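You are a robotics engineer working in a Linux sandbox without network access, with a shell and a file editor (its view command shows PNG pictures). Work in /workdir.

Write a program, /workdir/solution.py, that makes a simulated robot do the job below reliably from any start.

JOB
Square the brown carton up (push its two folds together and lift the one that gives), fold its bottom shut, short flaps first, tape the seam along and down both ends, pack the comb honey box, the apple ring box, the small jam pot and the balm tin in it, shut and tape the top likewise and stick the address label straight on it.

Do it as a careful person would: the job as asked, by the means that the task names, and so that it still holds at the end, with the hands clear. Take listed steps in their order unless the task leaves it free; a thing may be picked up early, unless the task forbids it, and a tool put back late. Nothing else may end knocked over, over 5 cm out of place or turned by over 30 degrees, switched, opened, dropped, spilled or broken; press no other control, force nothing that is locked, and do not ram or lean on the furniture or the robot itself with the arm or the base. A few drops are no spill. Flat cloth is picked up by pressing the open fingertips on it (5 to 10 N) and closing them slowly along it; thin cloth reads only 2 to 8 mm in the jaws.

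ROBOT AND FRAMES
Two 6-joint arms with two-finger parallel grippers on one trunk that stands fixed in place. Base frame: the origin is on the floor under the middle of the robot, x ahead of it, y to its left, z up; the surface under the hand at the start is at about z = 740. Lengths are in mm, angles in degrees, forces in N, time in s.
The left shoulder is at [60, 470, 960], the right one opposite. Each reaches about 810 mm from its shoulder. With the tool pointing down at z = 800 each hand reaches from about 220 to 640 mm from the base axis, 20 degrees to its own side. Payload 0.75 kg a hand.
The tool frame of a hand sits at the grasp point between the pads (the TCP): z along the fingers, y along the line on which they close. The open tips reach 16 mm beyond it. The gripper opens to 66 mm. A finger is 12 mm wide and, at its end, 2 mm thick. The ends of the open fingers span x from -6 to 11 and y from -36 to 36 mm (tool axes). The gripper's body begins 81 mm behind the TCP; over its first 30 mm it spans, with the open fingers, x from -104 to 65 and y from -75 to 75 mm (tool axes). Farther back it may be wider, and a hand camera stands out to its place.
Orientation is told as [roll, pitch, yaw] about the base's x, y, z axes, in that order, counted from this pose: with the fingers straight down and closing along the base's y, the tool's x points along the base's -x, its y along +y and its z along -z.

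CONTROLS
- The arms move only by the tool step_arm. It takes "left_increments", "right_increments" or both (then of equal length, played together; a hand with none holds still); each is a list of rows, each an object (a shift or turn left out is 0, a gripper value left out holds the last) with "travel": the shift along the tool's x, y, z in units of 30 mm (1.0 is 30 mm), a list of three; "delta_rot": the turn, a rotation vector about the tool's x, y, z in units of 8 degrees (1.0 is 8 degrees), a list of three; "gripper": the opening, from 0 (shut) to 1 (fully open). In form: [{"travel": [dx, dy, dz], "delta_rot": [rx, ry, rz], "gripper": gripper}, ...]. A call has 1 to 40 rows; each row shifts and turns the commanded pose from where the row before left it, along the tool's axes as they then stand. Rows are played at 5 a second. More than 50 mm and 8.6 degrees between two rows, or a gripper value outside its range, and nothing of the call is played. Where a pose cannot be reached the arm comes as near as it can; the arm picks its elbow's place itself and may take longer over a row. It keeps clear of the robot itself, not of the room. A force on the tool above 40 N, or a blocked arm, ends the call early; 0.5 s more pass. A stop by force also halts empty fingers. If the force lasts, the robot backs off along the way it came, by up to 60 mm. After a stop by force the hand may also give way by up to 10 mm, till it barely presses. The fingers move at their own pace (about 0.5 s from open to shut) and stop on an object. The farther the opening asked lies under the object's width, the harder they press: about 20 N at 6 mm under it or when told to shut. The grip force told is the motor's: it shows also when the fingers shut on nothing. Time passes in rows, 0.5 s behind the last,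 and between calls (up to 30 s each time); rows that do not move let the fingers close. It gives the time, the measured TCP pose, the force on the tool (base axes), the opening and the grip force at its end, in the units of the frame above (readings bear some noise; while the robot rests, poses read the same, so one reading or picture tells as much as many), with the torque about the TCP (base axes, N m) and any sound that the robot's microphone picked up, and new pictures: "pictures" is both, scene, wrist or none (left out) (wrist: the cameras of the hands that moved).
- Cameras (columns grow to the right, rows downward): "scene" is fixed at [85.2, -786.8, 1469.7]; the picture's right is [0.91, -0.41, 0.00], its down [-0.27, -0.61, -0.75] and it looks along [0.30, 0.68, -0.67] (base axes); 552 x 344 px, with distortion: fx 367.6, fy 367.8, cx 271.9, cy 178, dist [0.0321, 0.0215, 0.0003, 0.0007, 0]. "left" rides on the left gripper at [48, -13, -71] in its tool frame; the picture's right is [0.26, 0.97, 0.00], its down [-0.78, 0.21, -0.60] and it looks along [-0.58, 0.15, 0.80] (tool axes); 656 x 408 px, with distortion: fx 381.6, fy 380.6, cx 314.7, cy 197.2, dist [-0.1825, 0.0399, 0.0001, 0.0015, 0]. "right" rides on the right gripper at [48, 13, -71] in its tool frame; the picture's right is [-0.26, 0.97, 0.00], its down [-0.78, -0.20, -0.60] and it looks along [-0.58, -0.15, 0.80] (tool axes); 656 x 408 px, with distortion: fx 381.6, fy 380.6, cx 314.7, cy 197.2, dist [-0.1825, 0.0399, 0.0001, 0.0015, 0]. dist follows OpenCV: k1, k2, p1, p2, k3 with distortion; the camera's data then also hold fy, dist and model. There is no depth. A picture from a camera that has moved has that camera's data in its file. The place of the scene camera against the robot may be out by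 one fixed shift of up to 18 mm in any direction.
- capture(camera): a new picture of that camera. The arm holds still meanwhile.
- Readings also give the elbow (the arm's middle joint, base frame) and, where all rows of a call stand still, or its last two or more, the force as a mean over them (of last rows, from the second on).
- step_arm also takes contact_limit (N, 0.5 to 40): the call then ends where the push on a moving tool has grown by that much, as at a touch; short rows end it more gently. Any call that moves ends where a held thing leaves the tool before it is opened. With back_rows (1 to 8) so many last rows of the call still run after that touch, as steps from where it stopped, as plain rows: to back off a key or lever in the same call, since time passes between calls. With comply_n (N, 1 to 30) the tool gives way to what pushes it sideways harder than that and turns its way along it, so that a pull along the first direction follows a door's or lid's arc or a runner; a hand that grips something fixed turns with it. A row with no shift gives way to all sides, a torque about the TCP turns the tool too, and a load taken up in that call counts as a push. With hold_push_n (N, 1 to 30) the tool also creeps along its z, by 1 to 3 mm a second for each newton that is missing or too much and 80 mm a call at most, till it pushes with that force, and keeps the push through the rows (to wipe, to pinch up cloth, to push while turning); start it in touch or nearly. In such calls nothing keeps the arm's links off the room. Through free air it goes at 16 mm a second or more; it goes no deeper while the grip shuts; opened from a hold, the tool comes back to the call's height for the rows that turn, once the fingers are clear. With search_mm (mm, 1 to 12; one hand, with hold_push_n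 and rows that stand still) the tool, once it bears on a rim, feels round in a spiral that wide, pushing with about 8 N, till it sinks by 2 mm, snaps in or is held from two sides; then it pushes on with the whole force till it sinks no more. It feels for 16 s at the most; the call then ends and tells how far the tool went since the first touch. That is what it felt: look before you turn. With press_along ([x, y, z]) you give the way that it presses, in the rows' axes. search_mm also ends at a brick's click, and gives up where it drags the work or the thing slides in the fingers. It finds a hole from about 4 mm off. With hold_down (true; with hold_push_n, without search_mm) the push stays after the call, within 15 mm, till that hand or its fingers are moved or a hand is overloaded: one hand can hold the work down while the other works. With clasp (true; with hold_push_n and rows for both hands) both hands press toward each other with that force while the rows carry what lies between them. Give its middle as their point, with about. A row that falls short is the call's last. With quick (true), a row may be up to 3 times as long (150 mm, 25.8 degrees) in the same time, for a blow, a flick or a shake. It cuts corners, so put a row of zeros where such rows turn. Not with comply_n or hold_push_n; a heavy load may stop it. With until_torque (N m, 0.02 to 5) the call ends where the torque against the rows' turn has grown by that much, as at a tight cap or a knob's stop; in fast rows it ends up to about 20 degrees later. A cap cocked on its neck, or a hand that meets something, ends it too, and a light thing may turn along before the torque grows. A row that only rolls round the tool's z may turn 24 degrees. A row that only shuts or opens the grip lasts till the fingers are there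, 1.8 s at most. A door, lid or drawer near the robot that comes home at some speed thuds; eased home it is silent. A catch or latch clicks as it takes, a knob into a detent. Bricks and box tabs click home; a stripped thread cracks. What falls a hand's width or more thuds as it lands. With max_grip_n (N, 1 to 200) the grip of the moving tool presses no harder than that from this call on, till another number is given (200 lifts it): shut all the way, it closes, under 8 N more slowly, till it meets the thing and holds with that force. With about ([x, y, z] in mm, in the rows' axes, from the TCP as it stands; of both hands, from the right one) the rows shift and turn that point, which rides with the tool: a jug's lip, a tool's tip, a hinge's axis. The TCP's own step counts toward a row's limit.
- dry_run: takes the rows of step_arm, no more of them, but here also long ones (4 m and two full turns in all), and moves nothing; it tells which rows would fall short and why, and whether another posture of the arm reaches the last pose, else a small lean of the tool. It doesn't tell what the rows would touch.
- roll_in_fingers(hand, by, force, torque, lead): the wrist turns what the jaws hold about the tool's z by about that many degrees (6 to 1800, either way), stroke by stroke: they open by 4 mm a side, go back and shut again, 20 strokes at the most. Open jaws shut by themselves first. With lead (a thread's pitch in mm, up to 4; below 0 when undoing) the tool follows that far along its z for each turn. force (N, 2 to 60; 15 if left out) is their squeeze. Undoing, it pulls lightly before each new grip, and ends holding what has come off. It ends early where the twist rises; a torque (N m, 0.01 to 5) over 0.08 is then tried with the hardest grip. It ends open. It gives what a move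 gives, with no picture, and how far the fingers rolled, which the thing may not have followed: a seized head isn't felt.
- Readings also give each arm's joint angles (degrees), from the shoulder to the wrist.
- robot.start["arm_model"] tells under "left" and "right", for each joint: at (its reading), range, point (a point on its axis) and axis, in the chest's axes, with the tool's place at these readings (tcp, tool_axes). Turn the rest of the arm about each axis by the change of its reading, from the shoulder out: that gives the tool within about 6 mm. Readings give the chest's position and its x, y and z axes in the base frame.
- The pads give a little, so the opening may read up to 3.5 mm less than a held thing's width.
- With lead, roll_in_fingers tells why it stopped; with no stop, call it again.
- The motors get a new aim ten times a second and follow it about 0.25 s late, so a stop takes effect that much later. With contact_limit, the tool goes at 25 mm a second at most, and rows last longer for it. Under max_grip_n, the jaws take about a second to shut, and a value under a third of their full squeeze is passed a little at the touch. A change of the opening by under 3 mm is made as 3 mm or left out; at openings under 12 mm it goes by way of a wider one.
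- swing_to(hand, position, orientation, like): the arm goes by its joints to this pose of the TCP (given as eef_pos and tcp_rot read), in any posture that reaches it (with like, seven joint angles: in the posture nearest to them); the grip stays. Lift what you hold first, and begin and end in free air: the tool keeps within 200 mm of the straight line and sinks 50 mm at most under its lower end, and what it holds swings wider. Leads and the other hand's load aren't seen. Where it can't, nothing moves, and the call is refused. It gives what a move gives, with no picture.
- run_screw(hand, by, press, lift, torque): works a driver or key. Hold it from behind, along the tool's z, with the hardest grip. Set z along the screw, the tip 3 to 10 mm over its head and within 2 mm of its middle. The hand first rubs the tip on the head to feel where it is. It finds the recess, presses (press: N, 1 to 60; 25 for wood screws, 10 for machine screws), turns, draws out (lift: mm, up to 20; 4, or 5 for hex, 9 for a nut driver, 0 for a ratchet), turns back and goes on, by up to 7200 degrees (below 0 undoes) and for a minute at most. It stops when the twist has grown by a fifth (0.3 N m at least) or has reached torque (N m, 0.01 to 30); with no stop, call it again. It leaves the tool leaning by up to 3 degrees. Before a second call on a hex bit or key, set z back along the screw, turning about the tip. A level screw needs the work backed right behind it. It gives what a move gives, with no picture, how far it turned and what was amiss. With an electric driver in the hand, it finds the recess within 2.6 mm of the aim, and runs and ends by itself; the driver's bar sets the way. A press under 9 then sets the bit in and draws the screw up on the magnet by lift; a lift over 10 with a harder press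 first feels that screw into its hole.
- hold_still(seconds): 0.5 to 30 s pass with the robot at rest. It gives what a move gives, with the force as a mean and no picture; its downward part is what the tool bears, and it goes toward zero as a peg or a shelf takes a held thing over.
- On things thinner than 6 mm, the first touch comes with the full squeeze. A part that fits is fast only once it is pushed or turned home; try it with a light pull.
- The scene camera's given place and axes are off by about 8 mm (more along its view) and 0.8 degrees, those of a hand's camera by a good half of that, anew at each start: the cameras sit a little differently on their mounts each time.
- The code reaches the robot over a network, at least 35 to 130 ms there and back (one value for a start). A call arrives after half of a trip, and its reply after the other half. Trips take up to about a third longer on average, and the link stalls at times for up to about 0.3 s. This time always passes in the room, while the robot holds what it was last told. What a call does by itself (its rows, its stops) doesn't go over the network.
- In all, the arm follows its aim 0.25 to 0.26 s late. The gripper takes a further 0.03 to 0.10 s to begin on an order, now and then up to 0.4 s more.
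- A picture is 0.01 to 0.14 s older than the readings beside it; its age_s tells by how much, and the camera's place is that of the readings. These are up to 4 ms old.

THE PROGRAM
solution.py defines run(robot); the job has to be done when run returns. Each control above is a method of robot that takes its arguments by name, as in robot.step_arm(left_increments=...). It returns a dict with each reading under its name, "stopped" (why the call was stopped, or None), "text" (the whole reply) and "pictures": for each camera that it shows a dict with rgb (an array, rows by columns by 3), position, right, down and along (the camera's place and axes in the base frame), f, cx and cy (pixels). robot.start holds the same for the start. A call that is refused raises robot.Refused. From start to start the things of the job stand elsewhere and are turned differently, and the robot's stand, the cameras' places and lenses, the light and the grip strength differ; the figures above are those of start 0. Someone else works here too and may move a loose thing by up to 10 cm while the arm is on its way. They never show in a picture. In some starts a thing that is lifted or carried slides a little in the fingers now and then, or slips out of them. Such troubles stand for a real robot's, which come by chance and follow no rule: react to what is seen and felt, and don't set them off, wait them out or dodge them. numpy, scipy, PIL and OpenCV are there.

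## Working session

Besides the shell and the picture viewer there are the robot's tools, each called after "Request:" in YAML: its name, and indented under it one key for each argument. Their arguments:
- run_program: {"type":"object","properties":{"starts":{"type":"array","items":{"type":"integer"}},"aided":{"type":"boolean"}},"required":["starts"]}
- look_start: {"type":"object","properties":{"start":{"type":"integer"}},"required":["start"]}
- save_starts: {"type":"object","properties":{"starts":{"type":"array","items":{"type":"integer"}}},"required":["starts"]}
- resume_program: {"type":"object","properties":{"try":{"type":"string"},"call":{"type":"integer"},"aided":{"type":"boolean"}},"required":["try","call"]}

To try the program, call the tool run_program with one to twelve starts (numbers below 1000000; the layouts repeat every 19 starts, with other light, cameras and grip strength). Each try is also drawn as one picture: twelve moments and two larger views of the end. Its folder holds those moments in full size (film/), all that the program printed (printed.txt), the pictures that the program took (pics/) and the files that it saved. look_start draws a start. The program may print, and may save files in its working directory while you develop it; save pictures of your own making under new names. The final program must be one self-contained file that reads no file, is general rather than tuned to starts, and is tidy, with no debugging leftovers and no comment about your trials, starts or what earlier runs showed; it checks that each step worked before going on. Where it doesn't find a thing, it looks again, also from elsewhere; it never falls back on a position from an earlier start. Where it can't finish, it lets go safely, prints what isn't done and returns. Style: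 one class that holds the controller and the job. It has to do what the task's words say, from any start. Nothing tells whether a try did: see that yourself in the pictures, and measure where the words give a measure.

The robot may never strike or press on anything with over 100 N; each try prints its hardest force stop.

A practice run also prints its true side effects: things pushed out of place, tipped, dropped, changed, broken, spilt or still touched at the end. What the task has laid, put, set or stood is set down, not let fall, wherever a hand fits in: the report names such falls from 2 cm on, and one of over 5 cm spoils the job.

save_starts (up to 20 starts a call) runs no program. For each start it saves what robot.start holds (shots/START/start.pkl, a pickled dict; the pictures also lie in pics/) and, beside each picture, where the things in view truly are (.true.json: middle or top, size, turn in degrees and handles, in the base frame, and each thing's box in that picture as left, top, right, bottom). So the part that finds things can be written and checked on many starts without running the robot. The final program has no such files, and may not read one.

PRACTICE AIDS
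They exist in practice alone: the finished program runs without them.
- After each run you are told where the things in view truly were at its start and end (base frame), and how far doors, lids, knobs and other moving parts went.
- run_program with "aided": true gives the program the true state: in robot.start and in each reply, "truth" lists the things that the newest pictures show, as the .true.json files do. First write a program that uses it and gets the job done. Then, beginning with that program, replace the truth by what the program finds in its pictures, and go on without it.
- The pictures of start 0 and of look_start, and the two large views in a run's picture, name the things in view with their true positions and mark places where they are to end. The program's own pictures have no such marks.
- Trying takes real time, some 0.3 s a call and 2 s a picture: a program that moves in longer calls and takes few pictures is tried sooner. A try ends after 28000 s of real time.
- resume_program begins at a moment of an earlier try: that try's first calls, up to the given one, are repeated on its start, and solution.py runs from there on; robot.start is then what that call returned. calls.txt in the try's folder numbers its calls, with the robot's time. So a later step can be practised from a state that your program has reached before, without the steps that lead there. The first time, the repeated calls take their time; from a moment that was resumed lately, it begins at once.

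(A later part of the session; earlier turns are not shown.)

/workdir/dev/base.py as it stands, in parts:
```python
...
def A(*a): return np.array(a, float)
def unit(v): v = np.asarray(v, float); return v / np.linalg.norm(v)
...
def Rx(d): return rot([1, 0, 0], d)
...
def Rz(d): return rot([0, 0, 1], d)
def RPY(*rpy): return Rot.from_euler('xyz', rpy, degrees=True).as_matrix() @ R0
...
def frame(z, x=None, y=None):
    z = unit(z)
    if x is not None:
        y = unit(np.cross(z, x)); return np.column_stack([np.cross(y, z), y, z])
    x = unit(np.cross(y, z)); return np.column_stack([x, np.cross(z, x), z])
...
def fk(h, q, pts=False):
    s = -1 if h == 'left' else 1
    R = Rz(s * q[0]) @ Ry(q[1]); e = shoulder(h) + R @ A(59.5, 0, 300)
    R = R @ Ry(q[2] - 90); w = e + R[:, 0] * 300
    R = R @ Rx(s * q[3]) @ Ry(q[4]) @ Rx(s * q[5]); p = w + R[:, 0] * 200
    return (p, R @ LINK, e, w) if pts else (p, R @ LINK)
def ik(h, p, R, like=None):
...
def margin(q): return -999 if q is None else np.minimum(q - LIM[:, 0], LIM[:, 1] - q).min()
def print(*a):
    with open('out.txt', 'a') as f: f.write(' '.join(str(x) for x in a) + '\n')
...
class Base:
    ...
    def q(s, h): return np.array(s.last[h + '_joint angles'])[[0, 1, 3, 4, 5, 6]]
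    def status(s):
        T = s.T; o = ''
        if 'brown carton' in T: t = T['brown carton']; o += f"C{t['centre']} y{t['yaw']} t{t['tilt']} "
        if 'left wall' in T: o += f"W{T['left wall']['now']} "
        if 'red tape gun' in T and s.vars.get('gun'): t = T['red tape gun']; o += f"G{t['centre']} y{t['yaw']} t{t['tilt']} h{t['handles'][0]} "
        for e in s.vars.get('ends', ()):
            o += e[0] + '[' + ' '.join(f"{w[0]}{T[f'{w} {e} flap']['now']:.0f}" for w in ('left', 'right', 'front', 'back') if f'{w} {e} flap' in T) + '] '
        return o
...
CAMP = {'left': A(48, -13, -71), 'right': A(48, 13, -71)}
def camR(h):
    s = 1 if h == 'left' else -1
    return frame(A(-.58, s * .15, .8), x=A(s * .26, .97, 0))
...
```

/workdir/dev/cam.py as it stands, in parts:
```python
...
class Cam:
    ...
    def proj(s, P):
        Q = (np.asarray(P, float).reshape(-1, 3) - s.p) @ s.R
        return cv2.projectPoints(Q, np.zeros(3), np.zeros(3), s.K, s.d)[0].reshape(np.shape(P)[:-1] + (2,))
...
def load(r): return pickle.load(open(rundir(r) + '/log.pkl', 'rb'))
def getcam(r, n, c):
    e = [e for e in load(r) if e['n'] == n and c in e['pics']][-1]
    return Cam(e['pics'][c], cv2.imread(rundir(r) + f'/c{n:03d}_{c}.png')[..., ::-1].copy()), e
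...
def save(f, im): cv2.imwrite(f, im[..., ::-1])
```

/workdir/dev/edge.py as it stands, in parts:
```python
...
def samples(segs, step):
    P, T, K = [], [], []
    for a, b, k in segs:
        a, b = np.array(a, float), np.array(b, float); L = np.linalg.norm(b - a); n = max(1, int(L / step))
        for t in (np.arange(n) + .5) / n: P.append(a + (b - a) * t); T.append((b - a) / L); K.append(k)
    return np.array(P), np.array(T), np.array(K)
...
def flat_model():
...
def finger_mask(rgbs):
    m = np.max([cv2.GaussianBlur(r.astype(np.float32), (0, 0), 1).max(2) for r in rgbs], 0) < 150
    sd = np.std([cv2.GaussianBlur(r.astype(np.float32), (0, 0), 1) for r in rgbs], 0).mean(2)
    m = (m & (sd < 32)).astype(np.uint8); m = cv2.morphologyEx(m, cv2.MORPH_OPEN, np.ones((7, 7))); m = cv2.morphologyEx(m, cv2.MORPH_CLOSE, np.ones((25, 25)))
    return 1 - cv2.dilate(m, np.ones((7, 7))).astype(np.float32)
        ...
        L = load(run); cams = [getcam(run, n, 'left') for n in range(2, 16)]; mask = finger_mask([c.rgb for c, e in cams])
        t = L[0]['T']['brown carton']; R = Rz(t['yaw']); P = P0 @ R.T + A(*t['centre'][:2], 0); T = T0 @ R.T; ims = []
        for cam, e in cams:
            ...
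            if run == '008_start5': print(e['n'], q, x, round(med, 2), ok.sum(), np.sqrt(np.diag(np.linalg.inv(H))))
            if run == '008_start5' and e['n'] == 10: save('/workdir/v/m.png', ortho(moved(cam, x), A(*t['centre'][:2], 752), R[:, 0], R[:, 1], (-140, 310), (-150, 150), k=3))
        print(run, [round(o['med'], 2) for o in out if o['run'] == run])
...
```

```bash
cd /workdir/dev; cat > t1.py <<'E'
from cam import *
np.set_printoptions(precision=2, suppress=True, linewidth=200)
for k in range(19):
    s=pickle.load(open(f'/workdir/shots/{k}/start.pkl','rb'))
    if k==0: print(list(s.keys()))
    print(k,s['chest position'],np.array(s['chest axes'])[0], s['left_eef_pos'], s['right_eef_pos'], [np.round(fk(h,np.array(s[h+'_joint angles'])[[0,1,3,4,5,6]])[0]-s[h+'_eef_pos'],1) for h in ('left','right')])
for run in ('008_start5','008_start9'):
    L=load(run); prev=None
    for e in L[1:]:
        h='left'; q=np.array(e['rep'][h+'_joint angles'])[[0,1,3,4,5,6]]; qc=ik(h,*e['cmd'][h],q)
        if prev is not None: print(qc.round(0), np.sign(qc-prev).astype(int), q-qc, np.array(e['rep']['left_eef_pos'])-e['cmd'][h][0])
        prev=qc
E
python3 t1.py
```

```text
['stopped', 'text', 'clock', 'left_eef_pos', 'left_tcp_rot', 'left_ft_force', 'left_moment', 'left_grip_width', 'left_grasp_force', 'left_joint angles', 'left_elbow', 'right_eef_pos', 'right_tcp_rot', 'right_ft_force', 'right_moment', 'right_grip_width', 'right_grasp_force', 'right_joint angles', 'right_elbow', 'chest position', 'chest axes', 'pictures', 'arm_model']
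0 [-0.0, 0.1, 959.9] [ 1. -0.  0.] [339.3, 102.6, 1011.0] [353.9, -222.0, 977.7] [array([-0.3, -0.2, -0.4]), array([-0.2,  0.2, -0.3])]
1 [0.1, 0.1, 959.9] [ 1. -0.  0.] [392.4, 144.0, 953.1] [434.5, -287.3, 1012.5] [array([-0.1,  0.1, -0.2]), array([ 0.1, -0. , -0.2])]
2 [-0.1, -0.0, 960.0] [ 1. -0.  0.] [345.8, 75.2, 992.6] [340.8, -242.5, 1001.1] [array([-0.1,  0.2, -0.3]), array([-0.4,  0. , -0.2])]
3 [-0.0, 0.0, 959.9] [1. 0. 0.] [289.4, -15.9, 951.2] [387.5, -379.3, 1033.3] [array([ 0.2,  0.2, -0.1]), array([-0.3, -0.2, -0.2])]
4 [-0.1, 0.0, 959.9] [ 1. -0.  0.] [380.9, 265.5, 979.9] [349.7, -53.9, 1022.9] [array([-0.1,  0.5, -0.6]), array([0.3, 0.1, 0.1])]
5 [0.0, 0.1, 959.9] [ 1. -0.  0.] [331.0, 125.9, 992.1] [311.2, -168.6, 1060.9] [array([0.1, 0.3, 0.3]), array([ 0. ,  0.2, -0.3])]
6 [0.2, 0.1, 960.0] [ 1. -0.  0.] [346.2, 72.6, 975.6] [399.0, -273.1, 1064.4] [array([-0.2,  0.2, -0.6]), array([-0.4,  0.6, -0.6])]
7 [0.1, -0.0, 959.9] [ 1. -0.  0.] [363.9, 206.8, 1018.9] [318.2, -156.0, 1045.5] [array([ 0.2, -0.2, -0.1]), array([-0.6,  0.1, -0.7])]
8 [0.1, -0.1, 960.0] [1. 0. 0.] [334.3, 116.9, 1016.7] [318.6, -154.6, 1041.7] [array([ 0.2, -0. , -0.2]), array([ 0.1, -0.5,  0.1])]
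9 [0.0, 0.0, 960.1] [ 1. -0.  0.] [332.6, 121.2, 1013.3] [309.1, -173.3, 1066.2] [array([ 0.1,  0.5, -0.5]), array([-0.3, -0.2, -0.1])]
10 [-0.2, -0.1, 960.0] [ 1. -0.  0.] [331.3, 126.2, 1019.6] [271.1, -102.6, 1074.2] [array([ 0. ,  0.2, -0.7]), array([-0.2,  0. , -0.3])]
11 [-0.0, -0.1, 959.8] [1. 0. 0.] [315.2, 162.1, 1072.2] [335.0, -114.8, 1002.5] [array([-0.4, -0.1, -0.2]), array([-0.3,  0.3,  0.1])]
12 [-0.1, -0.1, 960.0] [ 1. -0.  0.] [337.0, 106.8, 1040.4] [374.3, -186.1, 1013.8] [array([-0. ,  0.4, -0.3]), array([ 0.2, -0.3, -0.1])]
13 [0.0, 0.2, 960.0] [ 1. -0.  0.] [360.4, 272.0, 995.7] [287.4, -38.3, 1076.5] [array([-0.1, -0. ,  0. ]), array([ 0.3,  0.1, -0.2])]
14 [0.0, -0.0, 960.2] [ 1. -0.  0.] [346.3, 73.5, 980.7] [391.2, -312.7, 993.3] [array([-0.3, -0.1,  0.2]), array([ 0.2, -0.3,  0.3])]
15 [0.1, -0.0, 959.9] [ 1. -0.  0.] [287.5, 36.5, 1056.0] [372.0, -248.8, 1054.6] [array([ 0. ,  0.1, -0.3]), array([-0.2, -0. , -0.1])]
16 [-0.0, 0.0, 960.0] [1. 0. 0.] [333.0, 121.8, 1026.3] [368.3, -254.8, 1076.4] [array([-0.1,  0.2, -0.7]), array([-0.2,  0.1,  0.1])]
17 [0.1, -0.1, 960.0] [ 1. -0.  0.] [289.7, 19.0, 1073.4] [381.0, -301.2, 1053.9] [array([-0.3,  0.1, -0.4]), array([ 0. ,  0.1, -0.3])]
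18 [0.0, -0.1, 960.0] [ 1. -0.  0.] [344.6, 80.3, 1006.6] [340.6, -242.9, 1069.3] [array([-0.5, -0.4, -0.2]), array([ 0. ,  0.1, -0.2])]
[ 38.  25.  87.  68.  46. 100.] [-1 -1  1  1 -1  1] [ 0.19  1.62 -0.45 -0.3   0.41  0.01] [ -1.03  -2.02 -13.19]
[50. 24. 95. 71. 45. 27.] [ 1 -1  1  1 -1 -1] [-0.21  1.31 -0.36  0.1   0.19  0.01] [ 2.23  0.09 -9.55]
[ 60.  -3. 106.  30.  35. 102.] [ 1 -1  1 -1 -1  1] [-0.13  1.   -0.4   0.3   0.28 -0.45] [ 1.31 -2.15 -5.43]
[60. 23. 71. 24. 59. 58.] [ 1  1 -1 -1  1 -1] [-0.2  -0.78  0.66 -0.21  0.18  0.23] [0.04 4.1  3.17]
[ 41.  33.  67.  50.  54. 125.] [-1  1 -1  1 -1  1] [ 0.16 -0.61  0.6  -0.07  0.17 -0.21] [-3.42  1.08  2.3 ]
[58. 25. 66. 28. 55. 92.] [ 1 -1 -1 -1  1 -1] [ 0.02  1.86  0.08 -0.51  0.15  0.81] [  2.46  -1.3  -20.73]
[ 42.  45.  36.  37.  73. 154.] [-1  1 -1  1  1  1] [ 0.12 -0.33 -0.03 -0.18  0.28 -0.18] [-1.49  0.65  3.17]
[49. 45. 28. 39. 94. 56.] [ 1  1 -1  1  1 -1] [-0.34  0.74 -1.69 -0.08  0.63  0.55] [4.05 1.09 1.96]
[ 54.  28.  55.  26.  65. 126.] [ 1 -1  1 -1 -1  1] [-0.31  1.49 -0.07  0.28  0.15 -0.6 ] [  3.41  -1.09 -15.1 ]
[52. 19. 91. 49. 33. 88.] [-1 -1  1  1 -1 -1] [ 0.16  1.14 -0.18 -0.03  0.32 -0.08] [ -1.41  -1.14 -10.49]
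[ 60.  42.  27.  16. 100.  22.] [ 1  1 -1 -1  1 -1] [-0.14 -0.32 -0.03  0.03  0.23  0.27] [0.78 1.76 3.11]
[53. 31. 81. 44. 56.  3.] [-1 -1  1  1 -1 -1] [ 0.39  1.74 -0.52 -0.31  0.4   0.13] [ -2.9   -0.91 -13.75]
[ 48.  36.  40.  22. 100.   9.] [-1  1 -1 -1  1  1] [-0.14  0.34 -1.    0.19  0.47  0.07] [ 1.33 -0.49  2.2 ]
[40. 54. 49. 57. 79. 23.] [-1  1  1  1 -1  1] [ 0.37 -0.36 -0.49 -0.24  0.12 -0.1 ] [-1.98 -2.76  5.79]
[ 49.  25. 100. 102.  29.  76.] [-1 -1  1  1 -1  1] [-0.    1.71 -0.43 -0.45  0.48 -0.13] [ -1.37  -1.23 -14.05]
[55. 29. 93. 71. 36.  4.] [ 1  1 -1 -1  1 -1] [-0.28 -0.51  0.47  0.21 -0.02  0.25] [1.72 2.5  2.77]
[ 44.  29. 103.  94.  54.  12.] [-1 -1  1  1  1  1] [ 0.13 -0.29 -0.52 -0.24  0.11 -0.16] [ 0.45 -2.09  5.39]
[30. 29. 73. 67. 70. 77.] [-1  1 -1 -1  1  1] [ 0.26 -0.73  1.11  0.24 -0.32 -0.7 ] [-4.21  0.27  1.36]
[47. 18. 89. 55. 55. 46.] [ 1 -1  1 -1 -1 -1] [-0.12  1.44 -0.2  -0.08  0.34  0.02] [  1.19  -0.53 -11.32]
[ 58.  31.  81.  36.  32. 107.] [ 1  1 -1 -1 -1  1] [-0.22 -0.61  0.4  -0.06  0.51 -0.08] [-0.2   3.02  3.76]
[60. 43. 46. 24. 65. 81.] [ 1  1 -1 -1  1 -1] [-0.08 -0.51  0.32 -0.17  0.28  0.15] [0.62 2.18 2.92]
[71. 45. 52. -7. 69. 10.] [ 1  1  1 -1  1 -1] [ 0.03 -0.17 -0.88 -0.43  0.17  0.49] [ 1.66 -2.47  7.31]
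[ 66.  29.  87. -35.  18. -88.] [-1 -1  1 -1 -1 -1] [ 0.21  1.92 -0.44 -0.75  0.27  0.5 ] [ -0.71  -0.67 -17.08]
[ 54.  29.  61.  -3.  61. -99.] [-1 -1 -1  1  1 -1] [ 0.27  1.79  0.54 -0.35 -0.1  -0.1 ] [ -1.09  -1.04 -21.54]
[ 72.  42.  47. -19.  77. -20.] [ 1  1 -1 -1  1  1] [-0.16 -0.25  0.07 -0.26  0.01 -0.53] [1.75 0.79 3.19]
[ 51.  28.  70.  19.  69. -52.] [-1 -1  1  1 -1 -1] [ 0.07  1.59 -0.11 -0.34  0.21 -0.23] [  0.09   0.25 -13.96]
[  53.   29.   84.   23.   25. -156.] [ 1  1  1  1 -1 -1] [-0.2   0.24 -0.48  0.1   0.24 -0.11] [ 1.72 -0.37  0.16]
[  59.   18.   88.   -7.   35. -123.] [ 1 -1  1 -1  1  1] [-0.06  1.89 -0.58 -0.16 -0.25 -0.07] [  3.01  -2.98 -13.34]
```

```bash
cd /workdir/dev; cat > t2.py <<'E'
from cam import *
import json
im=np.full((4*330,5*400,3),255,np.uint8)
def rect(c,sx,sy,yaw): return np.array([A(*c[:2],0)+Rz(yaw)@A(a*sx/2,b*sy/2,0) for a,b in((1,1),(1,-1),(-1,-1),(-1,1))])
for k in range(19):
    T={}
    for f in glob.glob(f'/workdir/shots/{k}/pics/*.true.json'):
        d=json.load(open(f)); d=d if isinstance(d,list) else d.get('things',d)
        for t in d: T[t['name']]=t
    if k==5: print({n:{a:b for a,b in t.items() if a not in('box','name')} for n,t in T.items() if 'flap' not in n and 'wall' not in n})
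    ox,oy=(k%5)*400,(k//5)*330
    px=lambda P:np.int32(np.c_[ox+150-P[:,1]*.3, oy+280-P[:,0]*.3])
    for x in range(0,801,200): cv2.polylines(im,[px(np.array([[x,480],[x,-800]]))],0,(220,220,220))
    for y in range(-800,481,200): cv2.polylines(im,[px(np.array([[0,y],[800,y]]))],0,(220,220,220) if y else (120,120,120))
    for y in(470,-470): cv2.circle(im,tuple(map(int,px(np.array([[60,y]]))[0])),5,(0,0,0),-1)
    cv2.putText(im,str(k),(ox+5,oy+30),0,.8,(0,0,0),2)
    for n,t in T.items():
        if 'flap' in n or 'wall' in n or 'goal' in n or 'size' not in t: continue
        c=t.get('centre') or t.get('top')
        if n=='brown carton':
            cc=A(*c)+Rz(t['yaw'])@A(85,0,0); cv2.polylines(im,[px(rect(cc,410,272,t['yaw']))],1,(150,90,30),2)
        else: cv2.polylines(im,[px(rect(c,*t['size'][:2],t.get('yaw',0)))],1,(220,0,0) if 'gun' in n else (0,0,255) if 'label' in n else (0,130,0),1)
    g=T.get('red tape gun'); print(k,T['brown carton']['centre'],T['brown carton']['yaw'],g and (g['centre'],g['yaw']), [n for n in T if 'carton' not in n and not any(w in n for w in('gun','label','honey','apple','jam','balm'))])
save('/workdir/v/m.png',im)
E
python3 t2.py
```

```text
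0 [358.0, -195.0, 742.0] -90.0 None []
1 [384.0, -203.0, 742.0] -56.0 None []
2 [347.0, -190.0, 742.0] -105.0 None []
3 [294.0, -265.0, 742.0] -94.0 None ['leaflet']
4 [353.0, -30.0, 742.0] -80.0 None []
{'brown carton': {'centre': [358.0, -145.0, 742.0], 'size': [240.0, 101.0, 4.0], 'yaw': -90.0, 'tilt': 0, 'foot_top_z': [740.0, 743.0]}, 'comb honey box': {'centre': [253.0, 70.0, 755.0], 'size': [85.0, 56.0, 30.0], 'yaw': -87.0, 'tilt': 0, 'foot_top_z': [740.0, 770.0]}, 'brown carton inside': {'top': [313.0, -145.0, 828.0], 'size': [228.0, 158.0], 'yaw': -90.0}, 'apple ring box': {'centre': [380.0, 79.0, 758.0], 'size': [88.0, 52.0, 36.0], 'yaw': 174.0, 'tilt': 0, 'foot_top_z': [740.0, 776.0]}, 'small jam pot': {'centre': [292.0, 238.0, 759.0], 'size': [48.0, 48.0, 39.0], 'yaw': 8.0, 'tilt': 0, 'foot_top_z': [740.0, 779.0]}, 'balm tin': {'centre': [435.0, 207.0, 753.0], 'size': [54.0, 54.0, 26.0], 'yaw': -171.0, 'tilt': 0, 'foot_top_z': [740.0, 766.0]}, 'address label': {'centre': [503.0, 100.0, 815.0], 'size': [76.0, 114.0, 0.0], 'yaw': -90.0, 'tilt': 0, 'foot_top_z': [814.0, 816.0]}, 'label feeder': {'centre': [529.0, 100.0, 777.0], 'size': [120.0, 118.0, 75.0], 'yaw': -90.0, 'tilt': 0, 'foot_top_z': [740.0, 815.0]}}
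5 [358.0, -145.0, 742.0] -90.0 None []
6 [360.0, -194.0, 742.0] -96.0 None []
7 [470.0, -139.0, 742.0] -98.0 None []
8 [375.0, -170.0, 742.0] -70.0 None []
9 [358.0, -145.0, 742.0] -90.0 None []
10 [446.0, -108.0, 742.0] -95.0 None []
11 [331.0, -119.0, 742.0] -93.0 None []
12 [303.0, -156.0, 742.0] -94.0 None ['leaflet']
13 [358.0, -45.0, 742.0] -90.0 None []Traceback (most recent call last):
  File "/workdir/dev/t2.py", line 23, in <module>
    g=T.get('red tape gun'); print(k,T['brown carton']['centre'],T['brown carton']['yaw'],g and (g['centre'],g['yaw']), [n for n in T if 'carton' not in n and not any(w in n for w in('gun','label','honey','apple','jam','balm'))])
                                     ~^^^^^^^^^^^^^^^^
KeyError: 'brown carton'
```

View /workdir/v/m.png

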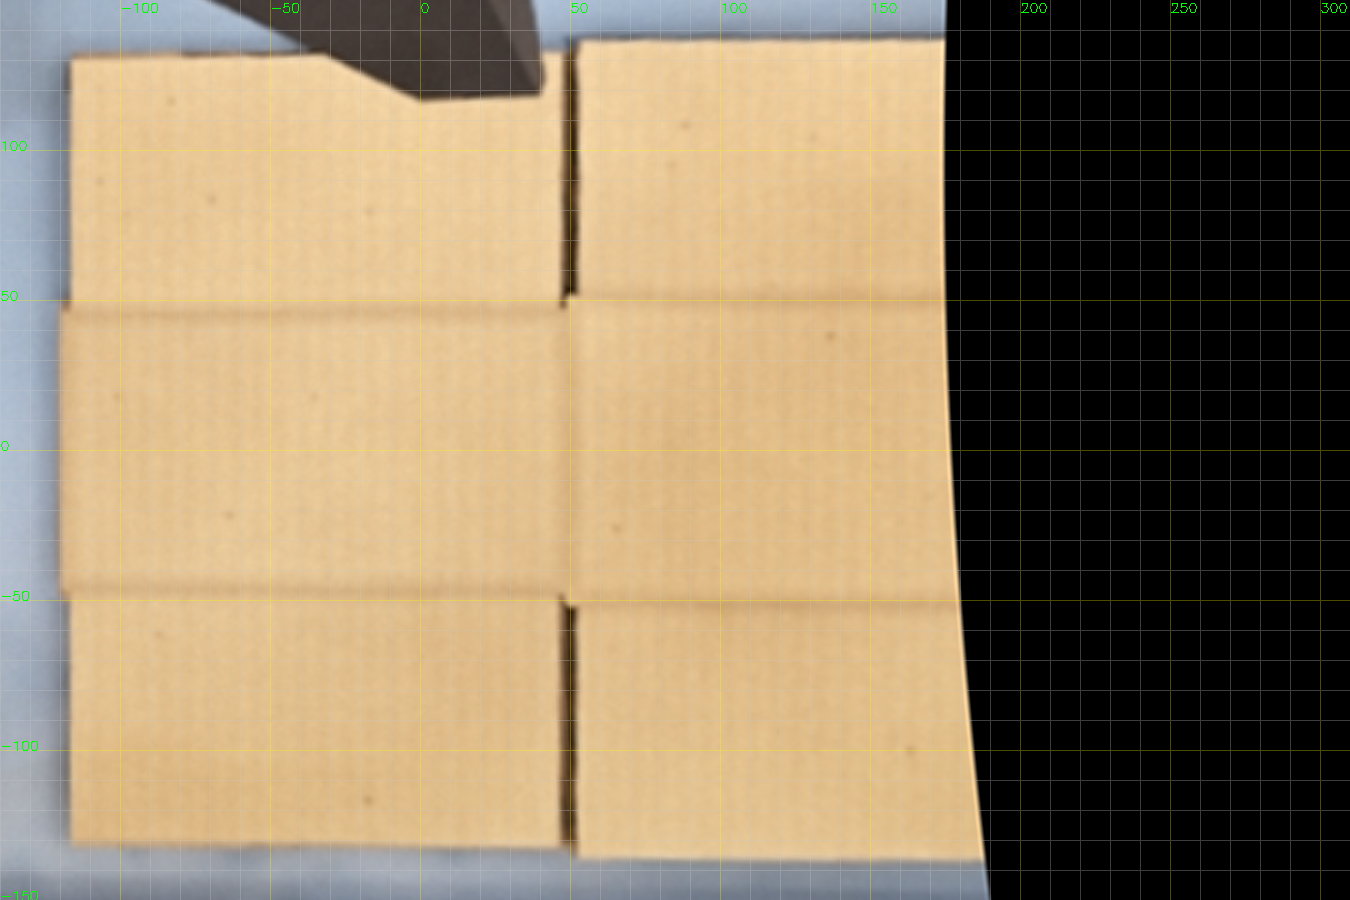

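```bash
cd /workdir/dev; cat > views.py <<'E'
from edge import *
from base import CAMP, camR
np.set_printoptions(precision=2, suppress=True, linewidth=200)
rng=np.random.default_rng(1)
cams=[getcam('008_start5',n,'left')[0] for n in range(2,16)]; MASK=finger_mask([c.rgb for c in cams]); C0=cams[0]
save('/workdir/v/m.png',np.hstack([cams[3].rgb,np.dstack([MASK*255]*3).astype(np.uint8)]))
P0,T0,K=samples(flat_model(),20)
def camat(h,q,th):
    p,R=fk(h,q+th[:6]); c=Cam.__new__(Cam); c.K=C0.K; c.d=C0.d; c.p=p+R@(CAMP[h]+th[6:9]); c.R=R@Rot.from_rotvec(np.radians(th[9:12])).as_matrix()@camR(h); return c
def info(h,q,cp):
    def f(th):
        R=Rz(cp[2]+th[14]); return camat(h,q,th).proj(P0@R.T+A(cp[0]+th[12],cp[1]+th[13],0)), R
    z=np.zeros(15); uv,R=f(z); c=camat(h,q,z); P=P0@R.T+A(*cp[:2],0); t=c.proj(P+T0@R.T)-uv; t/=np.linalg.norm(t,axis=1)[:,None]; n=np.c_[t[:,1],-t[:,0]]
    Q=(P-c.p)@c.R; ok=(Q[:,2]>60)&(np.hypot(Q[:,0],Q[:,1])<1.2*Q[:,2])&(uv[:,0]>15)&(uv[:,0]<640)&(uv[:,1]>15)&(uv[:,1]<392)
    M=MASK if h=='left' else MASK[:,::-1]
    ok[ok]=M[uv[ok,1].astype(int),uv[ok,0].astype(int)]>0
    J=np.column_stack([((f(e*.01)[0]-uv)*n).sum(1)[ok]/.01 for e in np.eye(15)])
    H=J.T@J/.7**2
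    # per-view joint noise
    N=np.diag(1/A(.05,.08,.08,.15,.1,.15)**2); return H-H[:,:6]@np.linalg.solve(H[:6,:6]+N,H[:6]), ok.sum()
HULL=[(0,36,16),(0,-36,16),(-110,0,-90),(-110,0,-135),(65,0,-71),(0,78,-70),(0,-78,-70),(0,0,-230)]
def safe(h,q):
    p,R=fk(h,q); P=np.array([p+R@A(*v) for v in HULL]); s=1 if h=='left' else -1
    return P[:,2].min()>865 and P[:,0].max()<570 and P[:,0].min()>170 and (s*(P[:,1]+130)).min()>35
out={}
for h,s in(('left',1),('right',-1)):
    cand=[]
    while len(cand)<400:
        c=A(365,-215,745); eye=c+A(rng.uniform(-170,170),s*rng.uniform(20,400),rng.uniform(200,480))
        d=unit(c+A(rng.normal(0,30),s*20+rng.normal(0,30),0)-eye)
        C=frame(d,y=A(.01,.02,1))@Rz(rng.uniform(0,360))@Rx(-rng.uniform(5,15)); R=C@camR(h).T; p=eye-R@CAMP[h]; q=ik(h,p,R)
        if margin(q)<10 or q[4]<20 or abs(q[3])>100 or abs(q[5])>155 or q[2]<20 or not safe(h,q): continue
        I=[info(h,q,cp) for cp in((358,-145,-90),(300,-260,-94),(470,-139,-98),(353,-30,-80))]
        if min(n for H,n in I)<15: continue
        cand.append((q,[H for H,n in I]))
    work=[]
    while len(work)<60:
        p=A(rng.uniform(250,500),s*rng.uniform(-200,300),rng.uniform(750,950)); R=RPY(rng.uniform(-40,40),rng.uniform(-40,20),rng.uniform(-90,90)); q=ik(h,p,R)
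        if margin(q)<5: continue
        J=np.zeros((3,15)); J[:,:6]=np.column_stack([(fk(h,q+e*.01)[0]-p)/.01 for e in np.eye(6)])
        J[:,12]=-A(1,0,0);J[:,13]=-A(0,1,0);J[:,14]=-np.cross(A(0,0,np.radians(1)),p-A(358,-145,0)); work.append(J)
    W=np.vstack(work); H0=np.diag(1/np.r_[[2]*6,[5]*3,[.5]*3,100,100,20]**2)
    cost=lambda S:np.mean([np.trace(W@np.linalg.solve(H0+sum(cand[i][1][k] for i in S),W.T))/60 for k in range(4)])**.5
    S=[]
    for k in range(8):
        S.append(min((i for i in range(len(cand)) if i not in S),key=lambda i:cost(S+[i]))); print(h,k,round(cost(S),2),cand[S[-1]][0].round(0))
    print(np.sqrt(np.diag(np.linalg.inv(H0+sum(cand[i][1][0] for i in S)))))
    out[h]=sorted([cand[i][0].round(0) for i in S],key=lambda q:q[5])
    for a,b in zip(out[h],out[h][1:]): print(a.astype(int).tolist(),fk(h,a)[0],all(safe(h,a+(b-a)*t) for t in(.25,.5,.75)))
    print(b.astype(int).tolist(),fk(h,b)[0])
E
time python3 views.py
```

```text
left 0 11.07 [  48.   15.   94.    5.   30. -105.]
left 1 5.79 [ 35.  -7. 129.  95.  52.  33.]
left 2 4.22 [ 71.  18.  94. -15.  22. 146.]
left 3 3.82 [23. 47. 66. 79. 89. 50.]
left 4 3.71 [ 69.  22.  78. -18.  66. -21.]
left 5 3.66 [  29.   33.   78.   45.   59. -151.]
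left 6 3.63 [60. 22. 94. 46. 34. 29.]
left 7 3.61 [  63.   15.   91.  -11.   36. -136.]
[ 1.94  0.13  0.17  0.09  0.07  0.5   0.43  0.53  0.63  0.06  0.06  0.48 20.8  10.1   1.94]
[29, 33, 78, 45, 59, -151] [478.85  99.23 921.6 ] True
[63, 15, 91, -11, 36, -136] [328.42  -7.4  996.16] True
[48, 15, 94, 5, 30, -105] [421.62  55.36 986.13] True
[69, 22, 78, -18, 66, -21] [296.53  11.37 978.52] True
[60, 22, 94, 46, 34, 29] [266.41 -48.41 941.84] True
[35, -7, 129, 95, 52, 33] [ 288.28  118.49 1052.44] True
[23, 47, 66, 79, 89, 50] [466.05  84.39 967.38] True
[71, 18, 94, -15, 22, 146] [264.65 -64.78 977.98]
right 0 13.31 [  27.    2.  111.    5.   55. -143.]
right 1 6.09 [ -42.  -12.  140.   32.   73. -136.]
right 2 4.19 [ 46.  -3. 106.   2.  91.   9.]
right 3 3.86 [ 24. -20. 154.  79.  33.  13.]
right 4 3.76 [ -2.  30.  86.  25. 103. -68.]
right 5 3.7 [ 50.  -3. 130.  -8.  48.   2.]
right 6 3.67 [-55.  12. 131.  57.  96.  49.]
right 7 3.65 [ 13.  28.  88.  33.  80. 124.]
[ 1.97  0.07  0.08  0.06  0.06  0.49  0.32  0.54  0.45  0.06  0.06  0.48 11.17 10.24  1.97]
[27, 2, 111, 5, 55, -143] [ 399.15 -281.17  945.47] True
[-42, -12, 140, 32, 73, -136] [ 260.43 -514.09  917.3 ] True
[-2, 30, 86, 25, 103, -68] [ 415.97 -400.02  919.53] True
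[50, -3, 130, -8, 48, 2] [ 269.72 -252.25  884.07] False
[46, -3, 106, 2, 91, 9] [ 254.81 -258.22 1001.28] True
[24, -20, 154, 79, 33, 13] [ 268.03 -260.33  922.39] True
[-55, 12, 131, 57, 96, 49] [ 312.52 -539.8   952.98] True
[13, 28, 88, 33, 80, 124] [ 446.87 -270.59  901.75]
real	0m11.090s
user	0m11.149s
sys	0m0.116s
```

View /workdir/v/m.png

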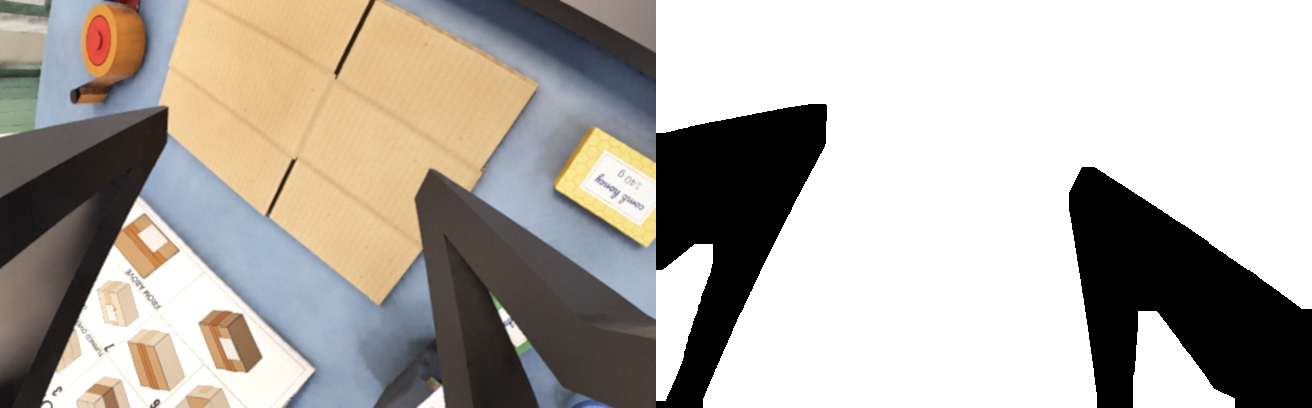

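```bash
cd /workdir/dev; cat > t3.py <<'E'
from cam import *
np.set_printoptions(precision=2, suppress=True, linewidth=200)
def jac(h,q):
    p,R=fk(h,q); J=np.zeros((6,6))
    for i,e in enumerate(np.eye(6)):
        p2,R2=fk(h,q+e*.01); J[:3,i]=(p2-p)/1000/np.radians(.01); J[3:,i]=Rot.from_matrix(R2@R.T).as_rotvec()/np.radians(.01)
    return J
def reach(h,q):
    p,R,e,w=fk(h,q,True); sh=A(60,470 if h=='left' else -470,960); d=unit((w-sh)*[1,1,0]); c=w+R[:,2]*70
    return (e-sh)@d,(w-sh)@d,(c-sh)@d
for run in ('008_start5','008_start24','008_start43','008_start9'):
    L=load(run); prev=None; X=[]
    for e in L[1:]:
        h='left'; r=e['rep']; q=ik(h,np.array(r[h+'_eef_pos']),RPY(*r[h+'_tcp_rot']),np.array(r[h+'_joint angles'])[[0,1,3,4,5,6]]); qc=ik(h,*e['cmd'][h],q)
        tau=jac(h,q).T@np.r_[r[h+'_ft_force'],r[h+'_moment']]
        if prev is not None: X.append((q-qc,tau,qc-prev,reach(h,q)))
        prev=qc
    E,TAU,DQ,RE=[np.array(x) for x in zip(*X)]
    print(run)
    for i in range(6):
        M=np.c_[TAU[:,i],np.ones(len(E))]; c=np.linalg.lstsq(M,E[:,i],rcond=None)[0]
        ok=np.abs(DQ[:,i])>3; s=np.sign(DQ[ok,i]); M2=np.c_[np.ones(ok.sum()),-s]; c2=np.linalg.lstsq(M2,E[ok,i],rcond=None)[0];c3=np.linalg.lstsq(M2,TAU[ok,i],rcond=None)[0]
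        print('  ',i,'deg/Nm,b',c,'rms',(E[:,i]-M@c).std().round(2),' bias,fr',c2,'rms',(E[ok,i]-M2@c2).std().round(2),'tau bias,fr',c3,(TAU[ok,i]-M2@c3).std().round(2))
    if run=='008_start5': print(np.c_[DQ[:,1],E[:,1],TAU[:,1],RE[:,2],DQ[:,2],E[:,2],TAU[:,2]])
E
python3 t3.py
```

```text
008_start5
   0 deg/Nm,b [-0.02 -0.01] rms 0.2  bias,fr [-0.01  0.16] rms 0.14 tau bias,fr [-0.18  0.5 ] 1.09
   1 deg/Nm,b [0.1  0.53] rms 0.87  bias,fr [0.56 0.86] rms 0.36 tau bias,fr [ 0.93 -0.04] 1.34
   2 deg/Nm,b [ 0.04 -0.32] rms 0.54  bias,fr [-0.33  0.  ] rms 0.56 tau bias,fr [0.3  2.57] 1.16
   3 deg/Nm,b [ 0.2  -0.13] rms 0.19  bias,fr [-0.15  0.08] rms 0.19 tau bias,fr [-0.05 -0.04] 0.32
   4 deg/Nm,b [0.03 0.3 ] rms 0.12  bias,fr [ 0.34 -0.06] rms 0.1 tau bias,fr [ 0.7  -1.78] 1.53
   5 deg/Nm,b [3.01 0.14] rms 0.28  bias,fr [0.14 0.22] rms 0.23 tau bias,fr [-0.    0.02] 0.05
[[ -2.77   1.56   1.31 499.38  35.78  -0.43  -1.14]
 [ -1.09   1.22   1.11 477.79   7.22  -0.27  -1.89]
 [-27.59   0.96   0.18 387.    11.14  -0.39  -2.53]
 [ 26.68  -0.82   1.22 501.4  -35.06   0.63   3.69]
 [  9.53  -0.59   0.77 539.34  -3.15   0.49   3.19]
 [ -8.37   1.86   3.48 524.65  -1.57   0.08   2.57]
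 [ 20.09  -0.3    1.72 576.68 -29.89  -0.11   3.64]
 [  0.63   0.61  -0.44 553.75  -7.54  -1.59  -0.06]
 [-17.25   1.48  -0.97 532.47  26.48  -0.04  -4.14]
 [ -9.05   1.09   1.17 483.48  36.42  -0.11  -2.15]
 [ 22.76  -0.16   1.51 535.5  -64.25  -0.34   2.71]
 [-10.86   1.68   0.58 506.66  53.9   -0.49  -2.74]
 [  4.89   0.39   2.18 518.63 -41.52  -1.08   4.03]
 [ 18.31  -0.31  -1.56 576.4    9.18  -0.63  -1.29]]
008_start24
   0 deg/Nm,b [0.   0.03] rms 0.19  bias,fr [0.07 0.19] rms 0.08 tau bias,fr [-0.28 -0.1 ] 1.17
   1 deg/Nm,b [-0.63  1.33] rms 0.73  bias,fr [0.67 0.89] rms 0.28 tau bias,fr [ 1.11 -0.58] 0.42
   2 deg/Nm,b [ 0.04 -0.26] rms 0.38  bias,fr [-0.22  0.15] rms 0.37 tau bias,fr [0.7  3.12] 0.42
   3 deg/Nm,b [-0.09 -0.3 ] rms 0.23  bias,fr [-0.32  0.05] rms 0.22 tau bias,fr [ 0.12 -0.19] 0.12
   4 deg/Nm,b [0.03 0.26] rms 0.38  bias,fr [0.27 0.17] rms 0.35 tau bias,fr [ 0.29 -1.08] 2.28
   5 deg/Nm,b [6.45 0.21] rms 0.2  bias,fr [0.21 0.27] rms 0.22 tau bias,fr [-0.    0.03] 0.03
008_start43
   0 deg/Nm,b [0.01 0.08] rms 0.21  bias,fr [0.11 0.18] rms 0.12 tau bias,fr [0.2  0.36] 1.31
   1 deg/Nm,b [0.23 0.54] rms 0.83  bias,fr [0.56 0.9 ] rms 0.23 tau bias,fr [0.36 0.5 ] 1.5
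   2 deg/Nm,b [ 0.06 -0.27] rms 0.37  bias,fr [-0.23  0.21] rms 0.36 tau bias,fr [0.3  2.65] 0.81
   3 deg/Nm,b [-0.05 -0.66] rms 0.3  bias,fr [-0.63  0.06] rms 0.29 tau bias,fr [-0.03 -0.12] 0.29
   4 deg/Nm,b [0.03 0.13] rms 0.3  bias,fr [0.11 0.08] rms 0.3 tau bias,fr [-0.04 -1.24] 1.65
   5 deg/Nm,b [3.86 0.41] rms 0.28  bias,fr [0.36 0.15] rms 0.25 tau bias,fr [-0.01  0.  ] 0.03
008_start9
   0 deg/Nm,b [ 0.05 -0.02] rms 0.14  bias,fr [0.02 0.14] rms 0.08 tau bias,fr [0.27 0.5 ] 1.13
   1 deg/Nm,b [0.31 0.31] rms 0.97  bias,fr [0.56 1.09] rms 0.17 tau bias,fr [0.87 0.03] 1.03
   2 deg/Nm,b [ 0.13 -0.07] rms 0.35  bias,fr [0.01 0.45] rms 0.26 tau bias,fr [0.49 2.77] 0.99
   3 deg/Nm,b [-0.24 -0.2 ] rms 0.23  bias,fr [-0.2   0.03] rms 0.24 tau bias,fr [ 0.05 -0.19] 0.31
   4 deg/Nm,b [-0.03  0.16] rms 0.26  bias,fr [0.18 0.21] rms 0.16 tau bias,fr [-0.03 -1.11] 1.76
   5 deg/Nm,b [1.56 0.04] rms 0.34  bias,fr [0.01 0.22] rms 0.27 tau bias,fr [-0.    0.02] 0.05
```

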